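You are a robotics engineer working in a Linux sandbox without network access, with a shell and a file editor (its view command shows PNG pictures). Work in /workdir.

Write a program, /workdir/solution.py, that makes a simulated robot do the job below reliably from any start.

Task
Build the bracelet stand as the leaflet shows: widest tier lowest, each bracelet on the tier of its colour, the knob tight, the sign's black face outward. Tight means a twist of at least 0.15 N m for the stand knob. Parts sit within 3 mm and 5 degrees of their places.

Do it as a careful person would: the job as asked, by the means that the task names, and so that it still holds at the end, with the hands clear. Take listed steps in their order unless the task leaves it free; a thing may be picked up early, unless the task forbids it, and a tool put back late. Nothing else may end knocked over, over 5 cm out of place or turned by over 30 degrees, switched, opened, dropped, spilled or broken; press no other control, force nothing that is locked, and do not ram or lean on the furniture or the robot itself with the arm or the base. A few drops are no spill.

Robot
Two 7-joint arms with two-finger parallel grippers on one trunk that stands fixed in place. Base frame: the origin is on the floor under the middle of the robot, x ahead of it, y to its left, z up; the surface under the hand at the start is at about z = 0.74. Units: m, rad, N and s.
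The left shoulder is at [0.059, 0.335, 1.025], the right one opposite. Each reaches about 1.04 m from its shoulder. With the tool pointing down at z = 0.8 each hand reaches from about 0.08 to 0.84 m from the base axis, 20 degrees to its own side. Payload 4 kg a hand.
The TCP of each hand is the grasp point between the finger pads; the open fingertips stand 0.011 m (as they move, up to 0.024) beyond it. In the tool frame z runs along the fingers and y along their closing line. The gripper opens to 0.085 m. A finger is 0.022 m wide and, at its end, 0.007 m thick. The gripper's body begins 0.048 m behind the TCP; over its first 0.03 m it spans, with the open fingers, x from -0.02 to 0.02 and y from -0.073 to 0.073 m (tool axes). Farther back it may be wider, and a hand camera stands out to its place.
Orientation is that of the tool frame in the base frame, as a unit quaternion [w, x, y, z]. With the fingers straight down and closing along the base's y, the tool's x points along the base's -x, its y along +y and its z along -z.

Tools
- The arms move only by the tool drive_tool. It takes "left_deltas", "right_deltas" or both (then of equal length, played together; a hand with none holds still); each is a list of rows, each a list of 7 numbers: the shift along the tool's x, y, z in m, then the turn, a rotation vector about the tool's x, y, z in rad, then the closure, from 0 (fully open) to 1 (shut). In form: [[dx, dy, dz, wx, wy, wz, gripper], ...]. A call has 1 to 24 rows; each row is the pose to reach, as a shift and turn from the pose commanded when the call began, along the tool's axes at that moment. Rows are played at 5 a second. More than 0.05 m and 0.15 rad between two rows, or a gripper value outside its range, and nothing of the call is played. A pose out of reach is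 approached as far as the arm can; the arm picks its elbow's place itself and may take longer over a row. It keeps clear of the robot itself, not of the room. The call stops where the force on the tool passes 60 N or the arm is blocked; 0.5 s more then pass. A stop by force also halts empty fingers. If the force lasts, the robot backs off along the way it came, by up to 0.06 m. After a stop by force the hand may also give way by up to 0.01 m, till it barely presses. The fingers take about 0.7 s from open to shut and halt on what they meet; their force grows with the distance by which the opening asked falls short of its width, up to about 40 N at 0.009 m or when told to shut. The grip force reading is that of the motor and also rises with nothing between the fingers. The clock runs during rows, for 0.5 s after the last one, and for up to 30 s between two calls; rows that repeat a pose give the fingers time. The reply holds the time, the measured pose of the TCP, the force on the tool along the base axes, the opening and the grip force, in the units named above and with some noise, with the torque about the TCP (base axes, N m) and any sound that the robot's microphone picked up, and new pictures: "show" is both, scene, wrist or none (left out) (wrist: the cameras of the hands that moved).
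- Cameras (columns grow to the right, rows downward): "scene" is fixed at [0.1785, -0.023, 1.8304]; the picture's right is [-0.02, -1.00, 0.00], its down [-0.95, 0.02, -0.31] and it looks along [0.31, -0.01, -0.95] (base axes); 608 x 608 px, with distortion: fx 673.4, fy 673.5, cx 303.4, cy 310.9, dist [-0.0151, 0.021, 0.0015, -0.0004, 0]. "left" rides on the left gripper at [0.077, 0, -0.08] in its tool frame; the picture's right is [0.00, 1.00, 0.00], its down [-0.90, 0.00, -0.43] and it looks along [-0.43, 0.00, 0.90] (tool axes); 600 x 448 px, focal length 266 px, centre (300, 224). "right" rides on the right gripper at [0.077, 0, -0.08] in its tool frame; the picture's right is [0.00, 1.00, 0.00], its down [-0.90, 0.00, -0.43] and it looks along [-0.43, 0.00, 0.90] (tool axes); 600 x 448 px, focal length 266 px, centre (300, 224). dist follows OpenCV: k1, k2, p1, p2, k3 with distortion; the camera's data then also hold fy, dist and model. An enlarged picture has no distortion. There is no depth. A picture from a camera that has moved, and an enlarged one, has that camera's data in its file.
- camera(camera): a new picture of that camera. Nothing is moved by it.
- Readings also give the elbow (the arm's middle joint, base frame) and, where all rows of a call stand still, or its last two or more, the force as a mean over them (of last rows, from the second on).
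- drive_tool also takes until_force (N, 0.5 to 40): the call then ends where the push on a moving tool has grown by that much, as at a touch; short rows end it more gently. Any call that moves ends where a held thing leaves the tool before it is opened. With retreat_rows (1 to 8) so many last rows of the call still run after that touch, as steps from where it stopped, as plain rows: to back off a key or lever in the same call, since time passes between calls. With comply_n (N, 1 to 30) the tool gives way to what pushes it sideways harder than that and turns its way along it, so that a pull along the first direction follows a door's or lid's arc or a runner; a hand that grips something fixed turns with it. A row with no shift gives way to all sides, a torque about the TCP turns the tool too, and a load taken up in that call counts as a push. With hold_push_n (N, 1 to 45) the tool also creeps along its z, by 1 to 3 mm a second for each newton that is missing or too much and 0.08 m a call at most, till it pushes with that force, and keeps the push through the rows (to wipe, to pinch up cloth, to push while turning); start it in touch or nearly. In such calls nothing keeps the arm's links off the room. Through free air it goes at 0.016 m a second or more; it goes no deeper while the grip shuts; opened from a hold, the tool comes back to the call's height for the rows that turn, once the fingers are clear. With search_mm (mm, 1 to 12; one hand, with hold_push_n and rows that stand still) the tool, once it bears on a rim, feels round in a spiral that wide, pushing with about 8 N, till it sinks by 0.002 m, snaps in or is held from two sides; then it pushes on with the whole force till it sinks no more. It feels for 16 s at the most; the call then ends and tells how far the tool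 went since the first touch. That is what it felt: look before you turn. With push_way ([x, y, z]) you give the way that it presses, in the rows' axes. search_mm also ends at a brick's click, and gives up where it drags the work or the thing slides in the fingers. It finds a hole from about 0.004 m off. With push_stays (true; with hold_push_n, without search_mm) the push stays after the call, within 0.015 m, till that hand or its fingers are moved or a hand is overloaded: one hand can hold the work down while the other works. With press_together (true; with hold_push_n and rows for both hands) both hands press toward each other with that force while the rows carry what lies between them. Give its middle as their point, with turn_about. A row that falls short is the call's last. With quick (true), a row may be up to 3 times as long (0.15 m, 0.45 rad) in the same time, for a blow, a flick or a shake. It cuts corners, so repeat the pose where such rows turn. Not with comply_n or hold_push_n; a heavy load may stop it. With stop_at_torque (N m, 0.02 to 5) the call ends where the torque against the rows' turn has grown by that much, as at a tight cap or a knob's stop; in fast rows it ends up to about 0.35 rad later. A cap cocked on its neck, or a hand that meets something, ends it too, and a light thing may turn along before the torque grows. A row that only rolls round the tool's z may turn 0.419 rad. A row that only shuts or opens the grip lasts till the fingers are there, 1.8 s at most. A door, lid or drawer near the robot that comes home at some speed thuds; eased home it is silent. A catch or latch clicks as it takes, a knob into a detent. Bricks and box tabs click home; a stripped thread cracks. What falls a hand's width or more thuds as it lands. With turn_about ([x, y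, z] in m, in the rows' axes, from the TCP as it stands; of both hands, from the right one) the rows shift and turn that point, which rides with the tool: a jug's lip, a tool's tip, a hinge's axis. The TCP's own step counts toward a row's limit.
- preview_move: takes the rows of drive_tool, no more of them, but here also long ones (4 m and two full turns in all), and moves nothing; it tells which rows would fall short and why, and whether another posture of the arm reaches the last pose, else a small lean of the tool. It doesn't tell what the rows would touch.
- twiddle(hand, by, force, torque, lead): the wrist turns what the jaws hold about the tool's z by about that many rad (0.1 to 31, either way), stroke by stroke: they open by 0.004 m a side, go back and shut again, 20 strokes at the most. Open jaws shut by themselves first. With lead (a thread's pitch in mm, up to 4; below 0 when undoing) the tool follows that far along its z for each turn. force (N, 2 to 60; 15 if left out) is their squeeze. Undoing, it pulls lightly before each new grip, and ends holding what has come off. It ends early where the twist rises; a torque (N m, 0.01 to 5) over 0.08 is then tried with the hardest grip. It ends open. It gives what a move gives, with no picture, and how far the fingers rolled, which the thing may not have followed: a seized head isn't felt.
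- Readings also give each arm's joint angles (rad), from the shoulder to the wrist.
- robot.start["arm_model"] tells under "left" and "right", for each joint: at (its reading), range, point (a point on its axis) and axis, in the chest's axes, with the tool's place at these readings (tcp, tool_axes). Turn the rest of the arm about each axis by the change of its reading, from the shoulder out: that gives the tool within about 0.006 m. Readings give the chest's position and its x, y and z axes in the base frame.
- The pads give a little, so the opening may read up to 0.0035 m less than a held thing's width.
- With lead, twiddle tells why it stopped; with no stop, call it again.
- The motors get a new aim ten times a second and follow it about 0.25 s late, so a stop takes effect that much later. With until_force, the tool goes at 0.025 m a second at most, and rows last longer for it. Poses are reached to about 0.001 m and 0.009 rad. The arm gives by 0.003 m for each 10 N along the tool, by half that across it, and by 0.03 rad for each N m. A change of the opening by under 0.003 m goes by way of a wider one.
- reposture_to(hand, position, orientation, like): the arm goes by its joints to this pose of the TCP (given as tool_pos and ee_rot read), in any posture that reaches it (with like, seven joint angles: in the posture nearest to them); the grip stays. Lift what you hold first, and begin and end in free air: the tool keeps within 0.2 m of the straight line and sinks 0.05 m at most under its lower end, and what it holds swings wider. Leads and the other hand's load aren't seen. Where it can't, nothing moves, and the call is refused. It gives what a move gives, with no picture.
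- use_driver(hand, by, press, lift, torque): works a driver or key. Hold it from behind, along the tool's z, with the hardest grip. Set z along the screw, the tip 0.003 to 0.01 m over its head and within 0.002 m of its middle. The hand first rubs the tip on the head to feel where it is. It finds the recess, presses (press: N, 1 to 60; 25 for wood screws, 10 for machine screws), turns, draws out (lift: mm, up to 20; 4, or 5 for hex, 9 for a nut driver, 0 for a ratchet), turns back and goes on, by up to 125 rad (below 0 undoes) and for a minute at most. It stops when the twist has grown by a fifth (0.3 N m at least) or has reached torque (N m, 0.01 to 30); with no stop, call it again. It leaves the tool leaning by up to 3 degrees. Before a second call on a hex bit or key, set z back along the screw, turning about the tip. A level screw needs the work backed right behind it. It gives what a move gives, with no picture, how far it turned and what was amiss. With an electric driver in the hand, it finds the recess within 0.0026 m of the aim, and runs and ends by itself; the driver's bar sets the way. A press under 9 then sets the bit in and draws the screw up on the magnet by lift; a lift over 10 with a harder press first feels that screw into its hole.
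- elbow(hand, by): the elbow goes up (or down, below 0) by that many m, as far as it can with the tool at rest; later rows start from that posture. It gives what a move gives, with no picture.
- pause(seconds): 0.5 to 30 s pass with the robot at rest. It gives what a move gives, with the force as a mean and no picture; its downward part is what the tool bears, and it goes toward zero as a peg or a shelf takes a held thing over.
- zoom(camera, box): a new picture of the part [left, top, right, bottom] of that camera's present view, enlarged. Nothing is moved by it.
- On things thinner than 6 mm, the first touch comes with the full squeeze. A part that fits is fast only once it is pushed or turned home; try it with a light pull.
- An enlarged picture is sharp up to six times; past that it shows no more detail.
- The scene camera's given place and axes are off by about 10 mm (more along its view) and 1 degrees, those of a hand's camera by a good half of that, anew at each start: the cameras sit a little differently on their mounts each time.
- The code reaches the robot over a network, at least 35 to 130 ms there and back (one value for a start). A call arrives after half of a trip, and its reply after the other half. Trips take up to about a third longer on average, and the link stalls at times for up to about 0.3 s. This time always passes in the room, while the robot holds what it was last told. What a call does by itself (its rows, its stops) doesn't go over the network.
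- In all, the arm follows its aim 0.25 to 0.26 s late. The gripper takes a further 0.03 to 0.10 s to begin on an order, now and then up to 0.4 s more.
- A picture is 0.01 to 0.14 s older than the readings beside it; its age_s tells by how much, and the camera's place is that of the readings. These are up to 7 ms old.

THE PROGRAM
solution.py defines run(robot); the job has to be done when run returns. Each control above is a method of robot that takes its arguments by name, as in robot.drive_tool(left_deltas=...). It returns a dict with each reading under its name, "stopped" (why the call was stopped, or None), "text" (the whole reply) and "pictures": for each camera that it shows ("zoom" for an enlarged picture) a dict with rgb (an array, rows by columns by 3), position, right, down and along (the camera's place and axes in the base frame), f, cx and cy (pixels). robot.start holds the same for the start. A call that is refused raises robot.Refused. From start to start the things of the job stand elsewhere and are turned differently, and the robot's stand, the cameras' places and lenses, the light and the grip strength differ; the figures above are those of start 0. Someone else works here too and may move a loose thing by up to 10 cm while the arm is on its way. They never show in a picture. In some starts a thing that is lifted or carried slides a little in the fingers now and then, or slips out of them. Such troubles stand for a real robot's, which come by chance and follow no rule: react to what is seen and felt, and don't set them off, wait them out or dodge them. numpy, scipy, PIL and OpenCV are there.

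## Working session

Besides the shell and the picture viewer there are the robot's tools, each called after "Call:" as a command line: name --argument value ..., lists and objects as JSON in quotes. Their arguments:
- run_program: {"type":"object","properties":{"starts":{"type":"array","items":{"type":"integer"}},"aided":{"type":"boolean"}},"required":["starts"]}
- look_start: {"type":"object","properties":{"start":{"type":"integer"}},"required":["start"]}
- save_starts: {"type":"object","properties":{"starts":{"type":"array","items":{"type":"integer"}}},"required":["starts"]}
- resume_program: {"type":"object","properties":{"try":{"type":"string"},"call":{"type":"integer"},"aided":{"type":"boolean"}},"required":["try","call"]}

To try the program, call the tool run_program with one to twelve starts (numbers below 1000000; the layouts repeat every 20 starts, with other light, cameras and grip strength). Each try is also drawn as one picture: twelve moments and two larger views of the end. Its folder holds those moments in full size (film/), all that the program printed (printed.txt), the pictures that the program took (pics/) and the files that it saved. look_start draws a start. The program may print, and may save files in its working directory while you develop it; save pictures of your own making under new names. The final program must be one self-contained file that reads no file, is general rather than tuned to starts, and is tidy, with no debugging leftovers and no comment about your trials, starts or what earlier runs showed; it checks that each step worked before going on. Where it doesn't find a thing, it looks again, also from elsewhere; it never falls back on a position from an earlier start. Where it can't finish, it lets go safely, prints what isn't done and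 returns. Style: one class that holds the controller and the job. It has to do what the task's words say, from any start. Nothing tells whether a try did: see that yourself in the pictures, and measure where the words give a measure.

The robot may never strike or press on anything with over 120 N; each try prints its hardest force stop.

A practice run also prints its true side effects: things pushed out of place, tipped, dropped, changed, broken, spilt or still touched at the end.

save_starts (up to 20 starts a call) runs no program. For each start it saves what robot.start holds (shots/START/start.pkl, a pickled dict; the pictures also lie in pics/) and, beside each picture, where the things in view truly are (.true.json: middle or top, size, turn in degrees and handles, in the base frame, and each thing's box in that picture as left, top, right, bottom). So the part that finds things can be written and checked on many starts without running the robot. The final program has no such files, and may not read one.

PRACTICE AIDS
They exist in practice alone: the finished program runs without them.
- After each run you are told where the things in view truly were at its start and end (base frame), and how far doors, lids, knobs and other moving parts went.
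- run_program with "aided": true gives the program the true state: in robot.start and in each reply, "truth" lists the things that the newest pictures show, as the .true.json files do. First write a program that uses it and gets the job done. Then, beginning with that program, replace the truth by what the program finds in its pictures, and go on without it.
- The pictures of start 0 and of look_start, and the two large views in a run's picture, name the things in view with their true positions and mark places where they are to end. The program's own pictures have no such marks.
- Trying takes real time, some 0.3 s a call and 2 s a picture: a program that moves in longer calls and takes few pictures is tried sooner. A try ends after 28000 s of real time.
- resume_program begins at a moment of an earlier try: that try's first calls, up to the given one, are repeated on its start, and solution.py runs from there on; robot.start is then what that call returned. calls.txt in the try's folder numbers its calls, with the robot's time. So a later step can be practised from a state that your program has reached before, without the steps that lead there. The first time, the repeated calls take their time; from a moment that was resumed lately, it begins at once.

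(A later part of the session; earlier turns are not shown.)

```bash
cd /workdir && cat src/60_job.py | head -520
```

```text
# ---------------------------------------------------------------- the job

TABLE_MIDDLE = np.array([0.52, -0.03])
FOUND = 0.4                               # the least score of a find that counts
ATTEMPTS = 10
HOVER = 0.045
KNOB_RANGE = 0.4                          # from the base; a brass nut that lies farther off is no part of the stand
KNOB_TORQUE, KNOB_PITCH = 0.25, 1.25      # N m, mm
KNOB_START_TURN = 1.5
PEG_PLAY = 2.35 * DEG                     # how far a tier turns either way on its peg
SIGN_TILT = 8 * DEG
# Where the knob's hole is felt for, round the middle of the stud.
FEELERS = [np.zeros(3)] + [turn(UP * angle * DEG)[0] * radius * MM for first, radius in ((0, 1.5), (30, 2.8))
                           for angle in first + np.array((0, 180, 60, 240, 120, 300))]
# Yaw and tilt in degrees, distance, and the slopes at which a tier is off the camera's axis.
CALIBRATION_VIEWS = ((0, -25, 0.3, 0.6, 0.1), (0, 0, 0.2, -0.6, -0.25), (60, 20, 0.3, -0.6, -0.25),
                     (120, -25, 0.3, -0.6, 0.1), (120, 20, 0.22, 0.6, -0.4), (180, -25, 0.2, 0, -0.1),
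                     (180, 20, 0.25, -0.6, -0.4))


class StandBuilder:
    """The controller of both arms, what is known of the table, and the steps of the job.

    A step that finds something amiss raises RuntimeError, and the part is begun anew.
    """

    def __init__(self, robot):
        self.robot, self.readings = robot, dict(robot.start)
        self.commanded = {hand: self.tool(hand) for hand in HANDS}
        self.opening = dict.fromkeys(HANDS, FULL_OPENING)
        self.mount = {camera: inverse(self.carrier(camera)) @ picture_frame(picture)
                      for camera, picture in robot.start["pictures"].items()}
        self.table_z, self.doubt, self.clutter = 0.74, 0.04, np.zeros((0, 3))
        self.held, self.earlier_views = None, []
        self.overhead = self.mount["scene"][2, 2] < -0.85      # whether the scene camera looks down on the table
        self.failures, self.chance = dict.fromkeys(HANDS, 0), np.random.default_rng(0)
        self.base, self.holder, self.leaflet = make_base(), make_holder(), make_leaflet()
        self.disc, self.knob, self.sign = make_disc(), make_knob(), make_sign()
        self.tiers, self.bracelets = ([make(level) for level in range(5)] for make in (make_tier, make_bracelet))
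        self.steps = [part for pair in zip(self.tiers, self.bracelets) for part in pair]
        self.steps += [self.disc, self.knob, self.sign]
        self.things = [self.leaflet, self.base, *self.tiers, self.holder, self.sign, self.disc, *self.bracelets, self.knob]

    # ------------------------------------------------------------ moving

    def call(self, control, **arguments):
        try:
            reply = getattr(self.robot, control)(**arguments)
        except self.robot.Refused as refusal:
            raise RuntimeError(f"{control} was refused ({refusal})") from refusal
        self.readings.update(reply)
        return reply

    def tool(self, hand):
        w, x, y, z = self.readings[f"{hand}_ee_rot"]
        return pose(self.readings[f"{hand}_tool_pos"], Rotation.from_quat([x, y, z, w]).as_matrix())

    def width(self, hand):
        return self.readings[f"{hand}_grip_width"]

    def above(self, hand, goal):
        return self.tool(hand)[2, 3] - goal[2, 3]

    def play(self, hand, poses, **options):
        """Drives through these poses; gives why the hand stopped short, or None."""
        rows = in_rows([self.commanded[hand], *poses])
        closure, pressing = float(1 - self.opening[hand] / FULL_OPENING), "hold_push_n" in options
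        if pressing:
            options["push_way"] = (-self.tool(hand)[2, :3]).tolist()
        while rows:
            batch = rows[:ROWS_A_CALL]
            deltas = [[*difference(self.commanded[hand], row).tolist(), closure] for row in batch]
            stopped = self.call("drive_tool", **{f"{hand}_deltas": deltas}, **options)["stopped"]
            off = np.linalg.norm(difference(self.tool(hand), batch[-1]).reshape(2, 3), axis=1)
            self.commanded[hand] = self.tool(hand) if stopped or pressing or any(off > (4.5 * MM, 0.04)) else batch[-1]
            if self.held:
                self.follow(hand)
            if stopped:
                return stopped
            rows = in_rows([self.commanded[hand], *rows[ROWS_A_CALL:]])
        return None

    def follow(self, hand):
        """Keeps up the pose of the held part, as long as the fingers have it."""
        if self.width(hand) < 0.95 * self.held.width - 3.5 * MM:
            self.held.part.lost, self.held = True, None
            raise RuntimeError("it slipped out of the fingers")
        self.held.part.pose = self.tool(hand) @ self.held.local

    def move(self, hand, *poses):
        """Drives through free air."""
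        stopped = self.play(hand, poses)
        if stopped or np.abs(difference(self.tool(hand), poses[-1]) * np.repeat((1, 0.2), 3)).max() > 0.02:
            raise RuntimeError(f"the {hand} hand fell short ({stopped})")

    def rise(self, hand, height):
        self.move(hand, shifted(self.commanded[hand], UP * height))

    def creep(self, hand, goal, force, row):
        """Goes to a pose in short rows, or till it touches; tells whether it touched."""
        start = self.commanded[hand]
        steps = np.linspace(0, difference(start, goal), int(apart(start, goal) / row) + 2)[1:]
        return bool(self.play(hand, [nudged(start, step) for step in steps], until_force=force))

    def lower(self, hand, depth, force, row=4 * MM):
        return self.creep(hand, shifted(self.commanded[hand], -UP * depth), force, row)

    def spin(self, hand, centre, angle, row, **options):
        """Turns the tool about the upright through centre."""
        angles = np.linspace(0, angle, int(abs(angle) / row) + 2)[1:]
        start = shifted(self.commanded[hand], -centre)
        return self.play(hand, [upright(centre, a) @ start for a in angles], **options)

    def settle(self, hand, goal, tolerance, point=(0, 0, 0)):
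        """Takes out what the arm's friction leaves between the tool and its goal, as it shows at a point of the tool."""
        for _ in range(8):
            error, off = difference(self.tool(hand), goal), place(goal - self.tool(hand), point)
            if np.hypot(*off[:2]) < tolerance and abs(off[2]) < 2 * MM and np.linalg.norm(error[3:]) < 0.012:
                break
            self.move(hand, *[nudged(self.commanded[hand], error)] * 2)

    def touch_down(self, hand, start, depth, point):
        """Goes exactly to start, and from there down by depth or till it touches; gives how far it sank."""
        self.move(hand, shifted(self.commanded[hand], UP * max(-self.above(hand, start), 0)), start)
        self.settle(hand, start, 0.4 * MM, point)
        self.lower(hand, depth, 3, 1.2 * MM)
        return -self.above(hand, start)

    def grip(self, hand, opening):
        self.opening[hand] = np.clip(opening, 0, FULL_OPENING)
        self.play(hand, [self.commanded[hand]])

    def others(self, *without):
        """The things whose poses are known, but for these."""
        names = [thing.name for thing in without]
        return [thing for thing in self.things if thing.pose is not None and thing.name not in names]

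    def heights(self, *without):
        clouds = [place(thing.pose, thing.cloud) for thing in self.others(*without)]
        heights = height_map(np.vstack([TRUNK_CLOUD, self.clutter, *clouds]))
        return widened(heights, self.doubt) if self.doubt else heights

    def travel(self, hand, goal):
        """Goes to a pose over whatever stands in the way."""
        body, carried = hand_cloud(self.opening[hand]), []
        if self.held:
            body, carried = np.vstack([body, place(self.held.local, self.held.part.cloud)]), [self.held.part]
        heights = widened(np.maximum(self.heights(*carried), self.table_z + 0.02), 0.027)
        self.move(hand, *route(hand, self.commanded[hand], goal, body, heights))

    def parked(self, hand):
        return apart(self.commanded[hand], rest_pose(hand)) == 0

    def park(self, hand):
        """Goes up, and from there to the posture in which the scene camera sees past the arm."""
        if not self.parked(hand):
            goal, here = rest_pose(hand), self.commanded[hand]
            high = shifted(here, UP * max(goal[2, 3] - here[2, 3], 0))
            if self.play(hand, [high]):       # a part that has just slipped out stops the first move
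                self.play(hand, [high])
            rotation = np.roll(Rotation.from_matrix(goal[:3, :3]).as_quat(), 1).tolist()
            try:
                self.call("reposture_to", hand=hand, position=goal[:3, 3].tolist(), orientation=rotation, like=REST_JOINTS)
            except RuntimeError:
                self.travel(hand, goal)
            self.commanded[hand], self.opening[hand] = goal, FULL_OPENING

    def stand_back(self):
        """Frees the hands and takes them clear of the table."""
        if self.held:
            self.put_down(self.held.hand, self.held.part)
        for hand in HANDS:
            self.park(hand)

    # ------------------------------------------------------------ seeing

    def carrier(self, camera):
        return self.tool(camera) if camera in HANDS else np.eye(4)

    def look(self, camera):
        self.call("pause", seconds=0.5)
        picture = self.call("camera", camera=camera)["pictures"][camera]
        fingers = [(finger_solids(self.width(camera)), self.tool(camera))] if camera in HANDS else []
        return make_view(picture, self.carrier(camera) @ self.mount[camera], fingers)

    def closer(self, hand, view, part):
        """An enlarged picture of a part, from where the hand has just taken this view."""
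        spot, size = place(part.pose, part.cloud.mean(0)), np.array(view.rgb.shape[1::-1])
        radius = (1.25 * part.radius + (0.025 if part.lost else 0.008)) * pixels_per_metre(view, spot)
        half = size / size[1] * np.clip(radius, size[1] / 12, size[1] / 2)
        middle = np.clip(project(view, spot), half, size - half)
        window = np.round([*(middle - half), *(middle + half)]).astype(int).tolist()
        picture = self.call("zoom", camera=hand, box=window)["pictures"]["zoom"]
        return self.past(make_view(picture, view.camera, view.covers), part)

    def past(self, view, target):
        """The view, told of the things that may hide the target."""
        near = [thing for thing in self.others(target) if apart(thing.pose, target.pose) < 0.3
                and thing.pose[2, 3] + thing.cloud[:, 2].max() > target.pose[2, 3] + 0.012]
        return changed(view, covers=view.covers + [(thing.solids, thing.pose) for thing in near])

    def overlook(self, hand, again=False):
        """A view from high over this hand's half of the table; when looking again, from a little farther out."""
        spot = TABLE_MIDDLE + (-0.03, 0.32 * SIDE[hand] - 0.02)
        spot += again * self.chance.uniform((-0.03, 0.02), (0.03, 0.07)) * (1, SIDE[hand])
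        self.travel(hand, aimed(np.r_[spot, self.table_z], SIDE[hand] * np.pi / 2, -15 * DEG, 0.56))
        view = self.look(hand)
        self.park(hand)
        return view

    def survey(self):
        """Looks the table over from above, and with the hands' cameras again if something is missing."""
        views = [self.look("scene")] if self.overhead else [self.overlook(hand) for hand in HANDS]
        self.scan(views)
        if any(thing.pose is None for thing in self.things):
            self.scan([self.overlook(hand, again=True) for hand in HANDS])
        return views

    def scan(self, views):
        """Finds the loose things in these views; one that doesn't show keeps its place."""
        tops = [top_view(view, np.r_[TABLE_MIDDLE, self.table_z + 0.012], 0.66, self.table_z) for view in views]
        for thing in self.things:
            if thing.lost:
                continue
            if not thing.mounted:
                self.find_on_table(tops, thing)
            for top in tops:
                hide(top, [(shown.solids, shown.pose) for shown in (self.stand() if thing is self.base else [thing])
                           if shown.pose is not None])
        self.clutter = np.vstack([clutter_of(top) for top in tops])

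    def find_on_table(self, tops, thing):
        """Seeks a thing at and near its last place or, if it has none, wherever it may be."""
        if thing is self.sign:
            searches = []
            if thing.pose is None and self.holder.pose is not None:
                thing.pose = self.holder.pose @ SIGN_IN_HOLDER
        elif thing.pose is not None:
            searches = [] if thing is self.holder else [(thing.pose, 0.01), (thing.pose, 0.13, 2)]
        elif thing is self.leaflet:
            searches = [(pose((0.72, 0, self.table_z)), 0.3, 0.5)]
        elif thing is self.knob:
            searches = [] if self.base.pose is None else [(pose(self.base.pose[:3, 3]), KNOB_RANGE, 2)]
        else:
            searches = [(pose((*TABLE_MIDDLE, self.table_z)), 0.6, 0.5)]
        for search in searches:
            score, found = highest(self.spot(top, thing, search) for top in tops)
            if score >= FOUND:
                if thing.pose is None or displacement(thing.cloud, found, thing.pose) > 7 * MM:
                    self.relocate(thing, found)
                break

    def spot(self, top, thing, search):
        """Finds a thing by its colours, and the base, whose gloss may wash them out, by its edges too: (score, pose)."""
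        score, found = find(top, thing, *search)
        if thing is self.base:
            view = self.past(top.view, changed(thing, pose=found))
            found, share = fit([view], thing, found, freedom(8, 8, 0.3, 0, 5), 9 * MM)
            score = max(score, (score + share) / 2)
        return score, found

    def stand(self):
        return [self.base] + [part for part in self.steps if part.mounted]

    def relocate(self, thing, frame):
        """Gives a thing its pose; what is mounted goes along with the base."""
        for part in self.stand()[1:] if thing is self.base else []:
            part.pose = frame @ inverse(thing.pose) @ part.pose
        thing.pose = frame

    def search(self, view, part, free):
        """Fits a part in a hand's view, at its supposed pose or where its colours show near that: (pose, share)."""
        top = top_view(view, part.pose[:3, 3] + UP * 0.01, 0.25, self.table_z)
        starts = (find(top, part, part.pose, 0.115, 2)[1], part.pose)
        return max((fit([view], part, start, free, 6 * MM) for start in starts), key=lambda result: result[1])

    def calibration_poses(self, hand, tiers):
        """Tool poses that show one of these tiers from all round; another attempt gets others."""
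        sets = np.array([[aimed(tier.pose[:3, 3], first + SIDE[hand] * yaw * DEG, tilt * DEG, *aim)
                          for yaw, tilt, *aim in CALIBRATION_VIEWS] for tier in tiers for first in np.arange(0, 360, 20) * DEG])
        crowd, body = crowding(self.heights()), hand_cloud(FULL_OPENING)
        costs = posture(hand, sets).effort.sum(-1) + self.chance.random(len(sets))
        return sets[cheapest(costs, lambda i: sum(crowd(hand, body, tool) for tool in sets[i]))]

    def calibrate(self, hand):
        """Corrects the pose of a hand's camera from views of the tiers; gives those that it measured."""
        self.survey()
        tiers = [tier for tier in self.tiers if tier.pose is not None]
        if not tiers:
            raise RuntimeError("no tier shows")
        sightings, felt = [], UP * FELT * MM
        for tool in self.calibration_poses(hand, tiers):
            self.travel(hand, tool)
            wide = self.look(hand)
            for index, tier in enumerate(tiers):
                if in_picture(wide, project(wide, tier.pose[:3, 3]), 0) and apart(wide.camera, tier.pose) < 0.42:
                    found, share = self.search(self.past(wide, tier), tier, freedom(20, 20, 10))
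                    if share > 0.55:
                        sightings.append((wide, index, project(wide, found[:3, 3] + felt)))
                        tier.pose = pose((*found[:2, 3], self.table_z))
        self.park(hand)
        guesses = np.array([(*tier.pose[:2, 3], self.table_z) + felt for tier in tiers])
        for _ in range(2):
            seen = {index for _, index, _ in sightings}
            if len(sightings) < len(seen) + 5:
                raise RuntimeError("too few of its views of the tiers agree")
            loose = (0.05, 2 * MM if hand == HANDS[0] else 0.3 * MM)
            step, spots, errors = adjust_camera(sightings, guesses, loose, (4 * MM, 0.6 * DEG))
            sightings = [sighting for sighting, error in zip(sightings, errors) if error < 2]
        self.mount[hand], self.table_z = nudged(self.mount[hand], step), spots[0, 2] - felt[2]
        return [(tiers[index], spots[index]) for index in seen]

    def calibrate_scene(self, measured):
        """Corrects the scene camera's pose by tiers whose felts' middles are known."""
        self.forget(self.things)
        view = self.look("scene")
        self.scan([view])
        sightings = [(view, index, project(view, tier.pose[:3, 3] + UP * FELT * MM))
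                     for index, (tier, _) in enumerate(measured) if tier.pose is not None]
        step = adjust_camera(sightings, np.array([spot for _, spot in measured]), (MM, 0.1 * MM), (0.015, DEG))[0]
        self.mount["scene"] = nudged(self.mount["scene"], step)

    def forget(self, things):
        """Has these things sought anew all over the table; the sign is found by its holder."""
        for thing in things + [self.holder] * (self.sign in things):
            thing.pose, thing.lost, thing.misses = None, False, []

    def viewpoint(self, hand, part, grasp, taken=()):
        """A tool pose near this grasp with a clear view of the part, unlike those taken; it varies after setbacks."""
        tools, costs = viewpoints(part)
        arm = posture(hand, tools)
        costs += arm.effort + 0.2 * np.abs(arm.roll - posture(hand, grasp).roll)
        costs += self.failures[hand] * self.chance.random(len(costs))
        costs += sum(4 * ramp(tools[:, :3, :3] @ CAMERA_AXIS @ view.camera[:3, 2], 0.55, 1) for view in taken)
        sight = CAMERA_PLACE + np.outer(np.arange(0, 0.19 if part.lost else 0.13, 0.005), CAMERA_AXIS)
        crowd, body = crowding(self.heights(*[part] * part.lost)), np.vstack([hand_cloud(self.opening[hand]), sight])
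        return tools[cheapest(costs, lambda i: crowd(hand, body, tools[i]))]

    def measure(self, hand, part, grasp):
        """Looks at a part from near its grasp, and takes its pose from that."""
        self.travel(hand, self.viewpoint(hand, part, grasp))
        wide = self.look(hand)
        free = freedom(10, 10, 0.3, 0, 6 * (part is self.sign))
        rough, _ = self.search(self.past(wide, part), part, free)
        view = self.closer(hand, wide, changed(part, pose=rough))
        found, share = fit([view], part, rough, free, 4 * MM)
        angle = {"tier": label_turn, "bracelet": knot_turn}.get(part.kind, lambda *_: 0)(view, part, found)
        if share < part.least_share or angle is None:
            raise RuntimeError("it can't be measured where it was seen")
        part.pose = found @ upright((0, 0, 0), angle)

    def measure_stand(self, hand, view, part):
        """Takes the stand's pose from its base, and from the topmost part that this one goes on."""
        guide = [self.base, *(other for other in (*self.tiers, self.disc) if other.mounted and part is not self.sign)][-1]
        base_view = self.past(view, self.base)
        starts = [nudged(self.base.pose, np.r_[x, y, 0, 0, 0, 0] * MM) for x, y in ((0, 0), (8, 8), (8, -8), (-8, 8), (-8, -8))]
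        frame, share = max((fit([base_view], self.base, start, freedom(6, 6, 0.5, 0, 4), 6 * MM) for start in starts),
                           key=lambda result: result[1] - 5 * apart(result[0], self.base.pose))
        if guide is not self.base:
            start = (frame if share > self.base.least_share else self.base.pose) @ guide.seat
            found, share = fit([self.past(view, guide)], guide, start, freedom(6, 6, 0.3), 4 * MM)
            frame = found @ inverse(guide.seat)
        if share < guide.least_share:
            raise RuntimeError("the stand isn't where it was")
        self.relocate(self.base, frame)

    def measure_held(self, hand, view):
        """Takes the pose of the held part in the hand from the picture; of the knob it shows too little for more than a check."""
        part, tool = self.held.part, self.tool(hand)
        found, share = fit([view], part, part.pose, np.array([6 * MM, MM, 4 * MM, 0.3 * DEG, 4 * DEG, 0]), 5 * MM, tool)
        if share < part.least_share or (part is self.knob and apart(found, part.pose) > 3 * MM):
            raise RuntimeError("it doesn't sit in the fingers as it should")
        if part is not self.knob:
            part.pose, self.held.local = found, inverse(tool) @ found

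    # ------------------------------------------------------------ recovering a lost part

    def weighed(self, view, part, centre, reach, cell=CELL):
        """A top view with the evidence for a lost part's materials."""
        view = changed(view, covers=[*view.covers, (self.leaflet.solids, self.leaflet.pose)])
        return weigh(top_view(view, centre, reach, self.table_z, cell), part, self.others(part, self.leaflet))

    def look_round(self, part):
        """Views of a lost part from three sides, and enlarged ones."""
        hand = min(HANDS, key=lambda hand: self.failures[hand] // 3 - SIDE[hand] * part.pose[1, 3] / 0.2)
        views, zooms = [], []
        for _ in range(3):
            self.travel(hand, self.viewpoint(hand, part, self.commanded[hand], views))
            views.append(self.look(hand))
            zooms.append(self.closer(hand, views[-1], part))
        self.park(hand)
        return views, zooms

    def trace(self, part, overviews):
        """The spot on which a lost part most likely lies, by the views from above or else by a look round its last place."""
        heights, last = np.maximum(self.heights(part, self.leaflet), self.table_z), place(part.pose, part.middle)
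        part.pose = centred(part, np.r_[last[:2], heights[map_cells(last)]])
        middle = np.r_[TABLE_MIDDLE, self.table_z + 0.012]
        score, spot = highest(whereabouts(self.weighed(view, part, middle, 0.6), part, heights, earlier)
                              for view, earlier in zip_longest(overviews, self.earlier_views))
        if score < 0.15:
            middle = place(part.pose, part.middle)
            _, spot = highest(whereabouts(self.weighed(view, part, middle, 0.18), part, heights)
                              for view in self.look_round(part)[0])
        return spot

    def examine(self, part, overviews):
        """Finds where and how a lost part lies."""
        clutter, self.clutter = self.clutter, self.clutter[:0]
        spot = self.trace(part, overviews)
        self.clutter = clutter[np.linalg.norm(clutter - spot, axis=1) > 0.09]
        part.misses.append(spot)
        guess = changed(part, pose=centred(part, spot))
        views, zooms = self.look_round(guess)
        cell = 0.7 * MM if part is self.knob else CELL
        tops = [self.weighed(view, part, spot + part.middle, 70 * cell, cell) for view in views]
        part.pose, part.misses = pose_of_lost(tops, zooms, guess, self.table_z), []
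        if self.standing(part):
            part.pose, part.lost = self.levelled(part), False

    def levelled(self, part):
        """A part's pose if it stood upright where it is: on the table or, the sign, in its holder."""
        spot = np.r_[place(part.pose, part.middle)[:2], self.table_z]
        level = upright(spot, yaw_of(part.pose))
        return level @ SIGN_IN_HOLDER if part is self.sign and apart(level, self.holder.pose) < 0.01 else level

    def standing(self, part):
        return displacement(part.cloud, part.pose, self.levelled(part)) < 6 * MM

    def threaded(self, part):
        return part is self.knob and apart(part.pose, self.base.pose @ part.seat) < part.entry

    def askew(self, part, frame):
        """How far the sign in this pose faces away from the front of the stand; other parts may face any way."""
        return abs(wrapped(yaw_of(frame) - yaw_of(self.base.pose))) * (part is self.sign)

    def ready(self, part):
        """Whether one grasp can take a part from where it is to its place."""
        return self.threaded(part) or (self.standing(part) and self.askew(part, part.pose) < 65 * DEG)

    # ------------------------------------------------------------ taking a part

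    def easiest(self, part, hands, grasps, places, cost_for):
        """The hand, the grasp and the index of the place with which a part is moved most easily.

        cost_for(hand, tools) gives what else the tool poses cost that put it down, by grasp and place.
        """
        takes, puts, costs = part.pose @ grasps, places[None] @ grasps[:, None], []
        bodies = [hand_cloud(room_for(width_of(part, grasp))) for grasp in grasps]
        at_take, at_put = (crowding(self.heights(part), ground_of(part, frame) + (2 * MM if lean_of(frame) > TIPPED else -2 * MM))
                           for frame in (part.pose, places[0]))
        for hand in hands:
            take, lift, put = (posture(hand, tools) for tools in (takes[:, None], shifted(takes[:, None], UP * 0.1), puts))
            rolls = np.abs(take.roll - put.roll) + np.abs(take.roll - posture(hand, self.commanded[hand]).roll)
            crowded = [[at_take(hand, body, tool) + self.failures[hand] * self.chance.uniform(0.5, 1.5)]
                       for body, tool in zip(bodies, takes)]
            costs.append(np.maximum(take.effort, lift.effort) + put.effort + 0.1 * rolls + crowded + cost_for(hand, puts))
        i, j, k = cheapest(np.array(costs), lambda i, j, k: at_put(hands[i], bodies[j], puts[j, k]))
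        return hands[i], grasps[j], k

    def plan(self, part, hands):
        """The best hand, grasp (in the part's frame) and seat (in the base's) for taking a part to the stand."""
        grasps, grasp_costs = grasps_of(part)
        angles = np.arange(0, 360, 15)
        seats = np.array(turned(part.seat, angles))
        seat_costs = np.where(angles % (360 / part.repeats) == 0, 0, 8 if part.kind == "bracelet" else np.inf)

        def cost_for(hand, puts):
            threading = np.maximum(KNOB_START_TURN - posture(hand, puts).roll - 2.5, 0) * (part is self.knob)
            return posture(hand, vantage(part, puts)).effort + 3 * threading + grasp_costs[:, None] + seat_costs

        hand, grasp, seat = self.easiest(part, hands, grasps, self.base.pose @ seats, cost_for)
        return hand, grasp, seats[seat]

    def rests(self, part):
        """The poses in which a part can be left at a spot with room all round, and what each costs."""
        heights = self.heights(part)
        room, crowd = cv2.distanceTransform(np.uint8(heights == 0), cv2.DIST_L2, 5) * MAP_CELL, crowding(heights)
        spots = np.mgrid[0.3:0.62:0.01, -0.4:0.32:0.01, self.table_z:self.table_z + 1].reshape(3, -1).T
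        merit = np.minimum(room[map_cells(spots)], 0.15) - 0.15 * np.linalg.norm(spots - part.pose[:3, 3], axis=1)
        rests = resting_poses(part, spots[np.argmax(merit)], yaw_of(self.base.pose) + np.arange(0, 360, 30) * DEG)
        return rests, np.array([righting_cost(rest, crowd) or 2 * self.askew(part, rest) for rest in rests])

    def plan_turning(self, part, hands):
        """The best hand and grasp for setting a part on the table the right way up and round, or nearer to that."""
        grasps, (rests, rest_costs) = turning_grasps(part), self.rests(part)
        costs = np.array([awkwardness(np.array([part.pose, *rests]) @ grasp, self.table_z) for grasp in grasps])
        return self.easiest(part, hands, grasps, rests, lambda *_: costs[:, :1] + costs[:, 1:] + rest_costs)

    def fetch(self, part, planner):
        """Grips a part, measuring it first if it stands on the table; gives what the planner found best."""
        hand, grasp, target = planner(part, HANDS)
        if self.standing(part):
            self.measure(hand, part, part.pose @ grasp)
            _, grasp, target = planner(part, [hand])
        self.pick(hand, part, grasp)
        return hand, grasp, target

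    def pick(self, hand, part, grasp):
        """Grips a measured part, after a look at whether it is still there."""
        goal, width = part.pose @ grasp, width_of(part, grasp)
        self.opening[hand] = room_for(width)
        self.travel(hand, shifted(goal, UP * HOVER))
        found, share = fit([self.past(self.look(hand), part)], part, part.pose, freedom(5, 5, 0.3), 3 * MM)
        if not part.lost and (share < 0.25 or apart(found, part.pose) > 3.5 * MM):
            raise RuntimeError("it has been moved")
        near = shifted(goal, UP * 0.022)
        touched = self.creep(hand, near, 8, 5 * MM)
        if not touched:
            self.settle(hand, near, np.clip((self.opening[hand] - width) / 8, 0.6 * MM, 1.5 * MM))
            touched = self.lower(hand, self.above(hand, goal), 8)
        if touched and self.above(hand, goal) > 3 * MM:
            raise RuntimeError("the fingers met something on their way down")
        self.grip(hand, width - 16 * MM)
        if abs(self.width(hand) - width + 1.2 * MM) > (7 if part.kind == "bracelet" else 3) * MM:
            self.let_go(hand, part)
            raise RuntimeError("the fingers didn't close on it")
        local = inverse(self.tool(hand)) @ part.pose
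        local[1, 3] = 0
        self.held = Record(hand=hand, part=part, local=local, width=self.width(hand))
```

```bash
cd /workdir && sed -n 520,780p src/60_job.py
```

```text
        self.held = Record(hand=hand, part=part, local=local, width=self.width(hand))

    def let_go(self, hand, part):
        self.held = None
        self.grip(hand, room_for(self.width(hand)))
        self.rise(hand, HOVER + part.entry / 2)

    def put_down(self, hand, part):
        """Puts the held part on the table, upright if the hand can do that."""
        (rests, costs), grasp = self.rests(part), inverse(self.held.local)
        goals, crowd, body = rests @ grasp, crowding(self.heights(part)), hand_cloud(room_for(width_of(part, grasp)))
        costs += posture(hand, goals).effort + awkwardness(goals, self.table_z)
        goal = goals[cheapest(costs, lambda i: crowd(hand, body, goals[i]))]
        self.lower(hand, -0.025, 20)
        self.travel(hand, shifted(goal, UP * 0.025))
        self.lower(hand, 0.035, 4, 2.5 * MM)
        part.pose = part.pose if part.lost else self.levelled(part)
        self.let_go(hand, part)

    # ------------------------------------------------------------ setting a part in its place

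    def placing(self, seat):
        """The tool pose that has the held part on this seat."""
        return self.base.pose @ seat @ inverse(self.held.local)

    def set_down(self, hand, part, goal):
        """From over its goal, lowers a held tier, disc or bracelet; tells whether it got there."""
        near = shifted(goal, UP * (6 * MM if part.kind == "bracelet" else part.entry + 3.5 * MM))
        if not self.lower(hand, self.commanded[hand][2, 3] - near[2, 3], 5):
            self.settle(hand, near, 0.8 * MM)
            self.lower(hand, self.above(hand, goal) + 6 * MM, 5, 2.5 * MM)
        if part.kind == "bracelet":
            return self.above(hand, goal) < 5 * MM
        return self.above(hand, goal) < 3 * MM or self.work_in(hand, part, goal)

    def work_in(self, hand, part, goal):
        """Presses on a part that has stopped on its peg or stud, and turns it to and fro till it sinks."""
        for angle in (7, -14, 7):
            self.spin(hand, part.pose[:3, 3], angle * DEG, DEG, hold_push_n=12, stop_at_torque=0.15)
            if self.above(hand, goal) < part.entry - 4 * MM:
                break
        else:
            self.play(hand, [self.commanded[hand]] * 3, hold_push_n=10, search_mm=4)
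        self.lower(hand, part.entry + 5 * MM, 5, 2.5 * MM)
        return self.above(hand, goal) < 3 * MM

    def untwist(self, hand, centre, count):
        """Turns so many tiers from the clockwise end of their play to its middle, the lowest first."""
        for stroke in range(count):
            plays = (2 * (count - stroke) - 1) * (-1) ** stroke
            self.spin(hand, centre, plays * PEG_PLAY, 1.5 * DEG, stop_at_torque=0.12)

    def align(self, hand, tier):
        """Feels for the end of the stack's play, so as to leave this tier and those under it square with the base."""
        count = self.tiers.index(tier) + 1
        self.spin(hand, tier.pose[:3, 3], -(2 * count + 1) * PEG_PLAY, 0.7 * DEG, stop_at_torque=0.1)
        self.untwist(hand, tier.pose[:3, 3], count)

    def start_thread(self, hand, goal):
        """Feels for where the knob sinks deeper than with its rim on the stud, and gives it a first turn there."""
        over, hole = shifted(goal, UP * (self.knob.entry + 3.5 * MM)), self.held.local[:3, 3]
        on_rim = self.touch_down(hand, shifted(over, over[:3, 1] * 5.5 * MM), 0.012, hole)
        if not any(self.touch_down(hand, shifted(over, off), 0.012, hole) > on_rim + 1.7 * MM for off in FEELERS):
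            return False
        self.held = None
        self.spin(hand, self.knob.pose[:3, 3], -KNOB_START_TURN, 0.115, hold_push_n=6)
        self.lower(hand, 4 * MM, 3, 2 * MM)
        return True

    def square_up(self, hand):
        """Stands the sign on the base in front of the slot and grips it anew, so that it is level at a known height."""
        spot = pose(np.array([SLOT_X - 10, 0, BASE_TOP]) * MM)
        held, goal = self.held, self.placing(spot)
        self.move(hand, shifted(goal, UP * 0.035))
        self.lower(hand, 0.045, 3, 2 * MM)
        self.held = None
        self.grip(hand, 11 * MM)
        self.move(hand, shifted(self.commanded[hand], -UP * self.above(hand, goal)))
        self.grip(hand, 0)
        standing = self.tool(hand) @ held.local
        level = upright((*standing[:2, 3], (self.base.pose @ spot)[2, 3]), yaw_of(standing))
        self.held = changed(held, local=inverse(self.tool(hand)) @ level)

    def slot_in(self, hand, goal, depth):
        """Dips the sign's near corner into a slot, draws it to the slot's end, and levels the sign as it goes down."""
        home = goal @ self.held.local
        outward = home[:3, 1] * np.sign((goal - home)[:3, 3] @ home[:3, 1])
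        corner = home[:3, 3] + outward * SIGN_SIZE[1] * MM / 2
        tilted = pose(corner, turn(np.cross(UP, outward) * SIGN_TILT)) @ shifted(goal, -corner)
        starts = [shifted(tilted, UP * (depth + 4 * MM) + (across * home[:3, 0] - inward * outward) * MM)
                  for inward in (7, 16) for across in (0, 0.5, -0.5, 1, -1, 1.5, -1.5)]
        if not any(self.touch_down(hand, start, 9 * MM, place(inverse(goal), corner)) > 6.5 * MM for start in starts):
            return False
        self.creep(hand, shifted(self.commanded[hand], outward * 0.021), 4, 0.6 * MM)
        off = (self.tool(hand) - tilted)[:3, 3] * (1, 1, 0) + outward * 0.8 * MM
        self.creep(hand, shifted(goal, off - UP * 2 * MM), 5, 1.2 * MM)
        return self.above(hand, goal) < 2 * MM

    def insert(self, hand, part, seat):
        """Brings the held part to its seat, measuring both just before; the knob only onto its thread."""
        for _ in range(4):
            self.lower(hand, -0.025, 20)
            self.travel(hand, vantage(part, self.placing(seat)))
            view = self.look(hand)
            if part is self.sign:
                self.measure_stand(hand, view, part)
                self.square_up(hand)
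                self.measure_stand(hand, self.look(hand), part)
                self.rise(hand, 6 * MM)
                done = self.slot_in(hand, self.placing(seat), part.entry)
            else:
                self.measure_held(hand, view)
                self.measure_stand(hand, view, part)
                goal = self.placing(seat)
                self.move(hand, shifted(goal, UP * (part.entry + 0.018)))
                done = self.start_thread(hand, goal) if part is self.knob else self.set_down(hand, part, goal)
            if done:
                return
            self.rise(hand, part.entry)
        raise RuntimeError("it won't go into its place")

    def tighten(self, hand):
        """Screws the knob down and takes out the twist that this leaves between the tiers; tells whether it is tight."""
        self.held, self.knob.pose = None, self.base.pose @ self.knob.seat
        self.grip(hand, self.knob.width + 12 * MM)
        pads = self.knob.pose[:3, 3] + UP * 17 * MM
        self.settle(hand, grasp_at(pads, attitude(tool_yaw(self.tool(hand))), self.knob.width), 0.8 * MM)
        for _ in range(5):
            stopped = self.call("twiddle", hand=hand, by=31, lead=KNOB_PITCH, torque=KNOB_TORQUE)["stopped"]
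            self.commanded[hand] = self.tool(hand)
            if stopped:
                break
        if "twist" not in (stopped or ""):
            return False
        self.grip(hand, self.knob.width - 6 * MM)
        self.untwist(hand, self.tool(hand)[:3, 3], len(self.tiers))
        return True

    def inspect(self, hand, part, seat, grasp):
        """Measures a part that has been let go; gives how far it is off its seat, as a share of what is allowed."""
        if part is self.sign:
            part.pose = self.base.pose @ seat
        if part.kind in ("bracelet", "sign"):
            self.travel(hand, self.viewpoint(hand, part, part.pose @ grasp))
        elif part is not self.knob:
            self.travel(hand, vantage(part, part.pose @ grasp))
        view = self.look(hand)
        if part is self.sign:
            self.measure_stand(hand, view, part)
            part.pose = self.base.pose @ seat
        view = self.past(view, part) if part.kind in ("tier", "disc") else self.closer(hand, view, part)
        free = {"sign": (0.5, 1, 6, 3), "knob": (1.5, 1.5, 5), "bracelet": (5, 5, 1, 1)}.get(part.kind, (5, 5, 5, 3))
        found, share = fit([view], part, part.pose, freedom(*free), 5 * MM)
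        if share < part.least_share:
            raise RuntimeError("it doesn't show in its place")
        angle = knot_turn(view, part, found, 30 * DEG) if part.kind == "bracelet" else None
        part.pose = found @ upright((0, 0, 0), angle or 0)
        off = difference(self.base.pose @ seat, part.pose)
        aside = (8 if part.kind in ("tier", "disc") else 3) * MM      # these get so low only on their peg or stud
        return max(np.hypot(*off[:2]) / aside, abs(off[2]) / (3.5 * MM), 0 if angle is None else abs(off[5]) / (5 * DEG))

    def correct(self, hand, bracelet, seat, grasp):
        """Sets a bracelet that lies a little off its seat right."""
        self.pick(hand, bracelet, grasp)
        self.move(hand, shifted(self.tool(hand), UP * 8 * MM), shifted(self.placing(seat), UP * 8 * MM))
        self.set_down(hand, bracelet, self.placing(seat))
        self.let_go(hand, bracelet)

    def handle(self, part):
        """Takes a part to its place, and checks that it sits there."""
        hand, grasp, seat = self.fetch(part, self.plan)
        if not self.threaded(part):
            self.insert(hand, part, seat)
        if part.kind == "tier":
            self.align(hand, part)
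        loose = part is self.knob and not self.tighten(hand)
        self.let_go(hand, part)
        off = self.inspect(hand, part, seat, grasp)
        for _ in range(3):
            if part.kind == "bracelet" and off > 0.7:
                self.correct(hand, part, seat, grasp)
                off = self.inspect(hand, part, seat, grasp)
        if loose or off > 1:
            raise RuntimeError("it isn't tight" if loose else "it sits off its place")
        part.mounted, part.lost = True, False
        self.base.dots = masked(self.base.dots, place(seat, part.dots.points))

    def locate(self, part):
        """Looks the table over, and makes sure of where a part is; after a second setback it counts as lost."""
        overviews = self.survey()
        for thing in (self.leaflet, self.base, self.holder):
            if thing.pose is None:
                raise RuntimeError(f"the {thing.name} is nowhere to be seen")
        part.lost |= part.pose is None or part.setbacks > 1
        if part.pose is None:
            part.pose = self.base.pose @ part.seat
        if part.lost:
            self.examine(part, overviews)
        else:
            self.earlier_views = overviews

    def stage(self, part):
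        """Finds a part and, if need be, sets it on the table so that it is ready to be taken to the stand."""
        for _ in range(5):
            self.locate(part)
            if self.ready(part):
                return
            self.fetch(part, self.plan_turning)
            self.stand_back()
        raise RuntimeError("it won't stand the right way")

    def mount_part(self, part):
        """One attempt at a part; after every fourth setback it is sought afresh."""
        try:
            self.stage(part)
            self.handle(part)
        except RuntimeError:
            part.setbacks += 1
            for hand in HANDS:
                self.failures[hand] += not self.parked(hand)
            if not self.held and part.setbacks % 4 == 0:
                self.forget([part])
            raise
        self.failures = dict.fromkeys(HANDS, 0)

    def retried(self, name, step, *arguments):
        for _ in range(ATTEMPTS):
            try:
                self.stand_back()
                return step(*arguments)
            except RuntimeError as trouble:
                print(f"{name}: {trouble}")
        raise RuntimeError(f"gave up on the {name}")

    def prepare(self):
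        measured = [tier for hand in HANDS for tier in self.retried(f"{hand} camera", self.calibrate, hand)]
        if self.overhead:
            self.calibrate_scene(measured)
        self.doubt = 0
        self.forget(self.things)

    def build(self):
        try:
            self.prepare()
            for part in self.steps:
                self.retried(part.name, self.mount_part, part)
            print("The stand is built.")
        except RuntimeError as trouble:
            print(f"Stopped: {trouble}. Not done:", ", ".join(part.name for part in self.steps if not part.mounted))
        with suppress(RuntimeError):
            self.stand_back()


def run(robot):
    StandBuilder(robot).build()
```

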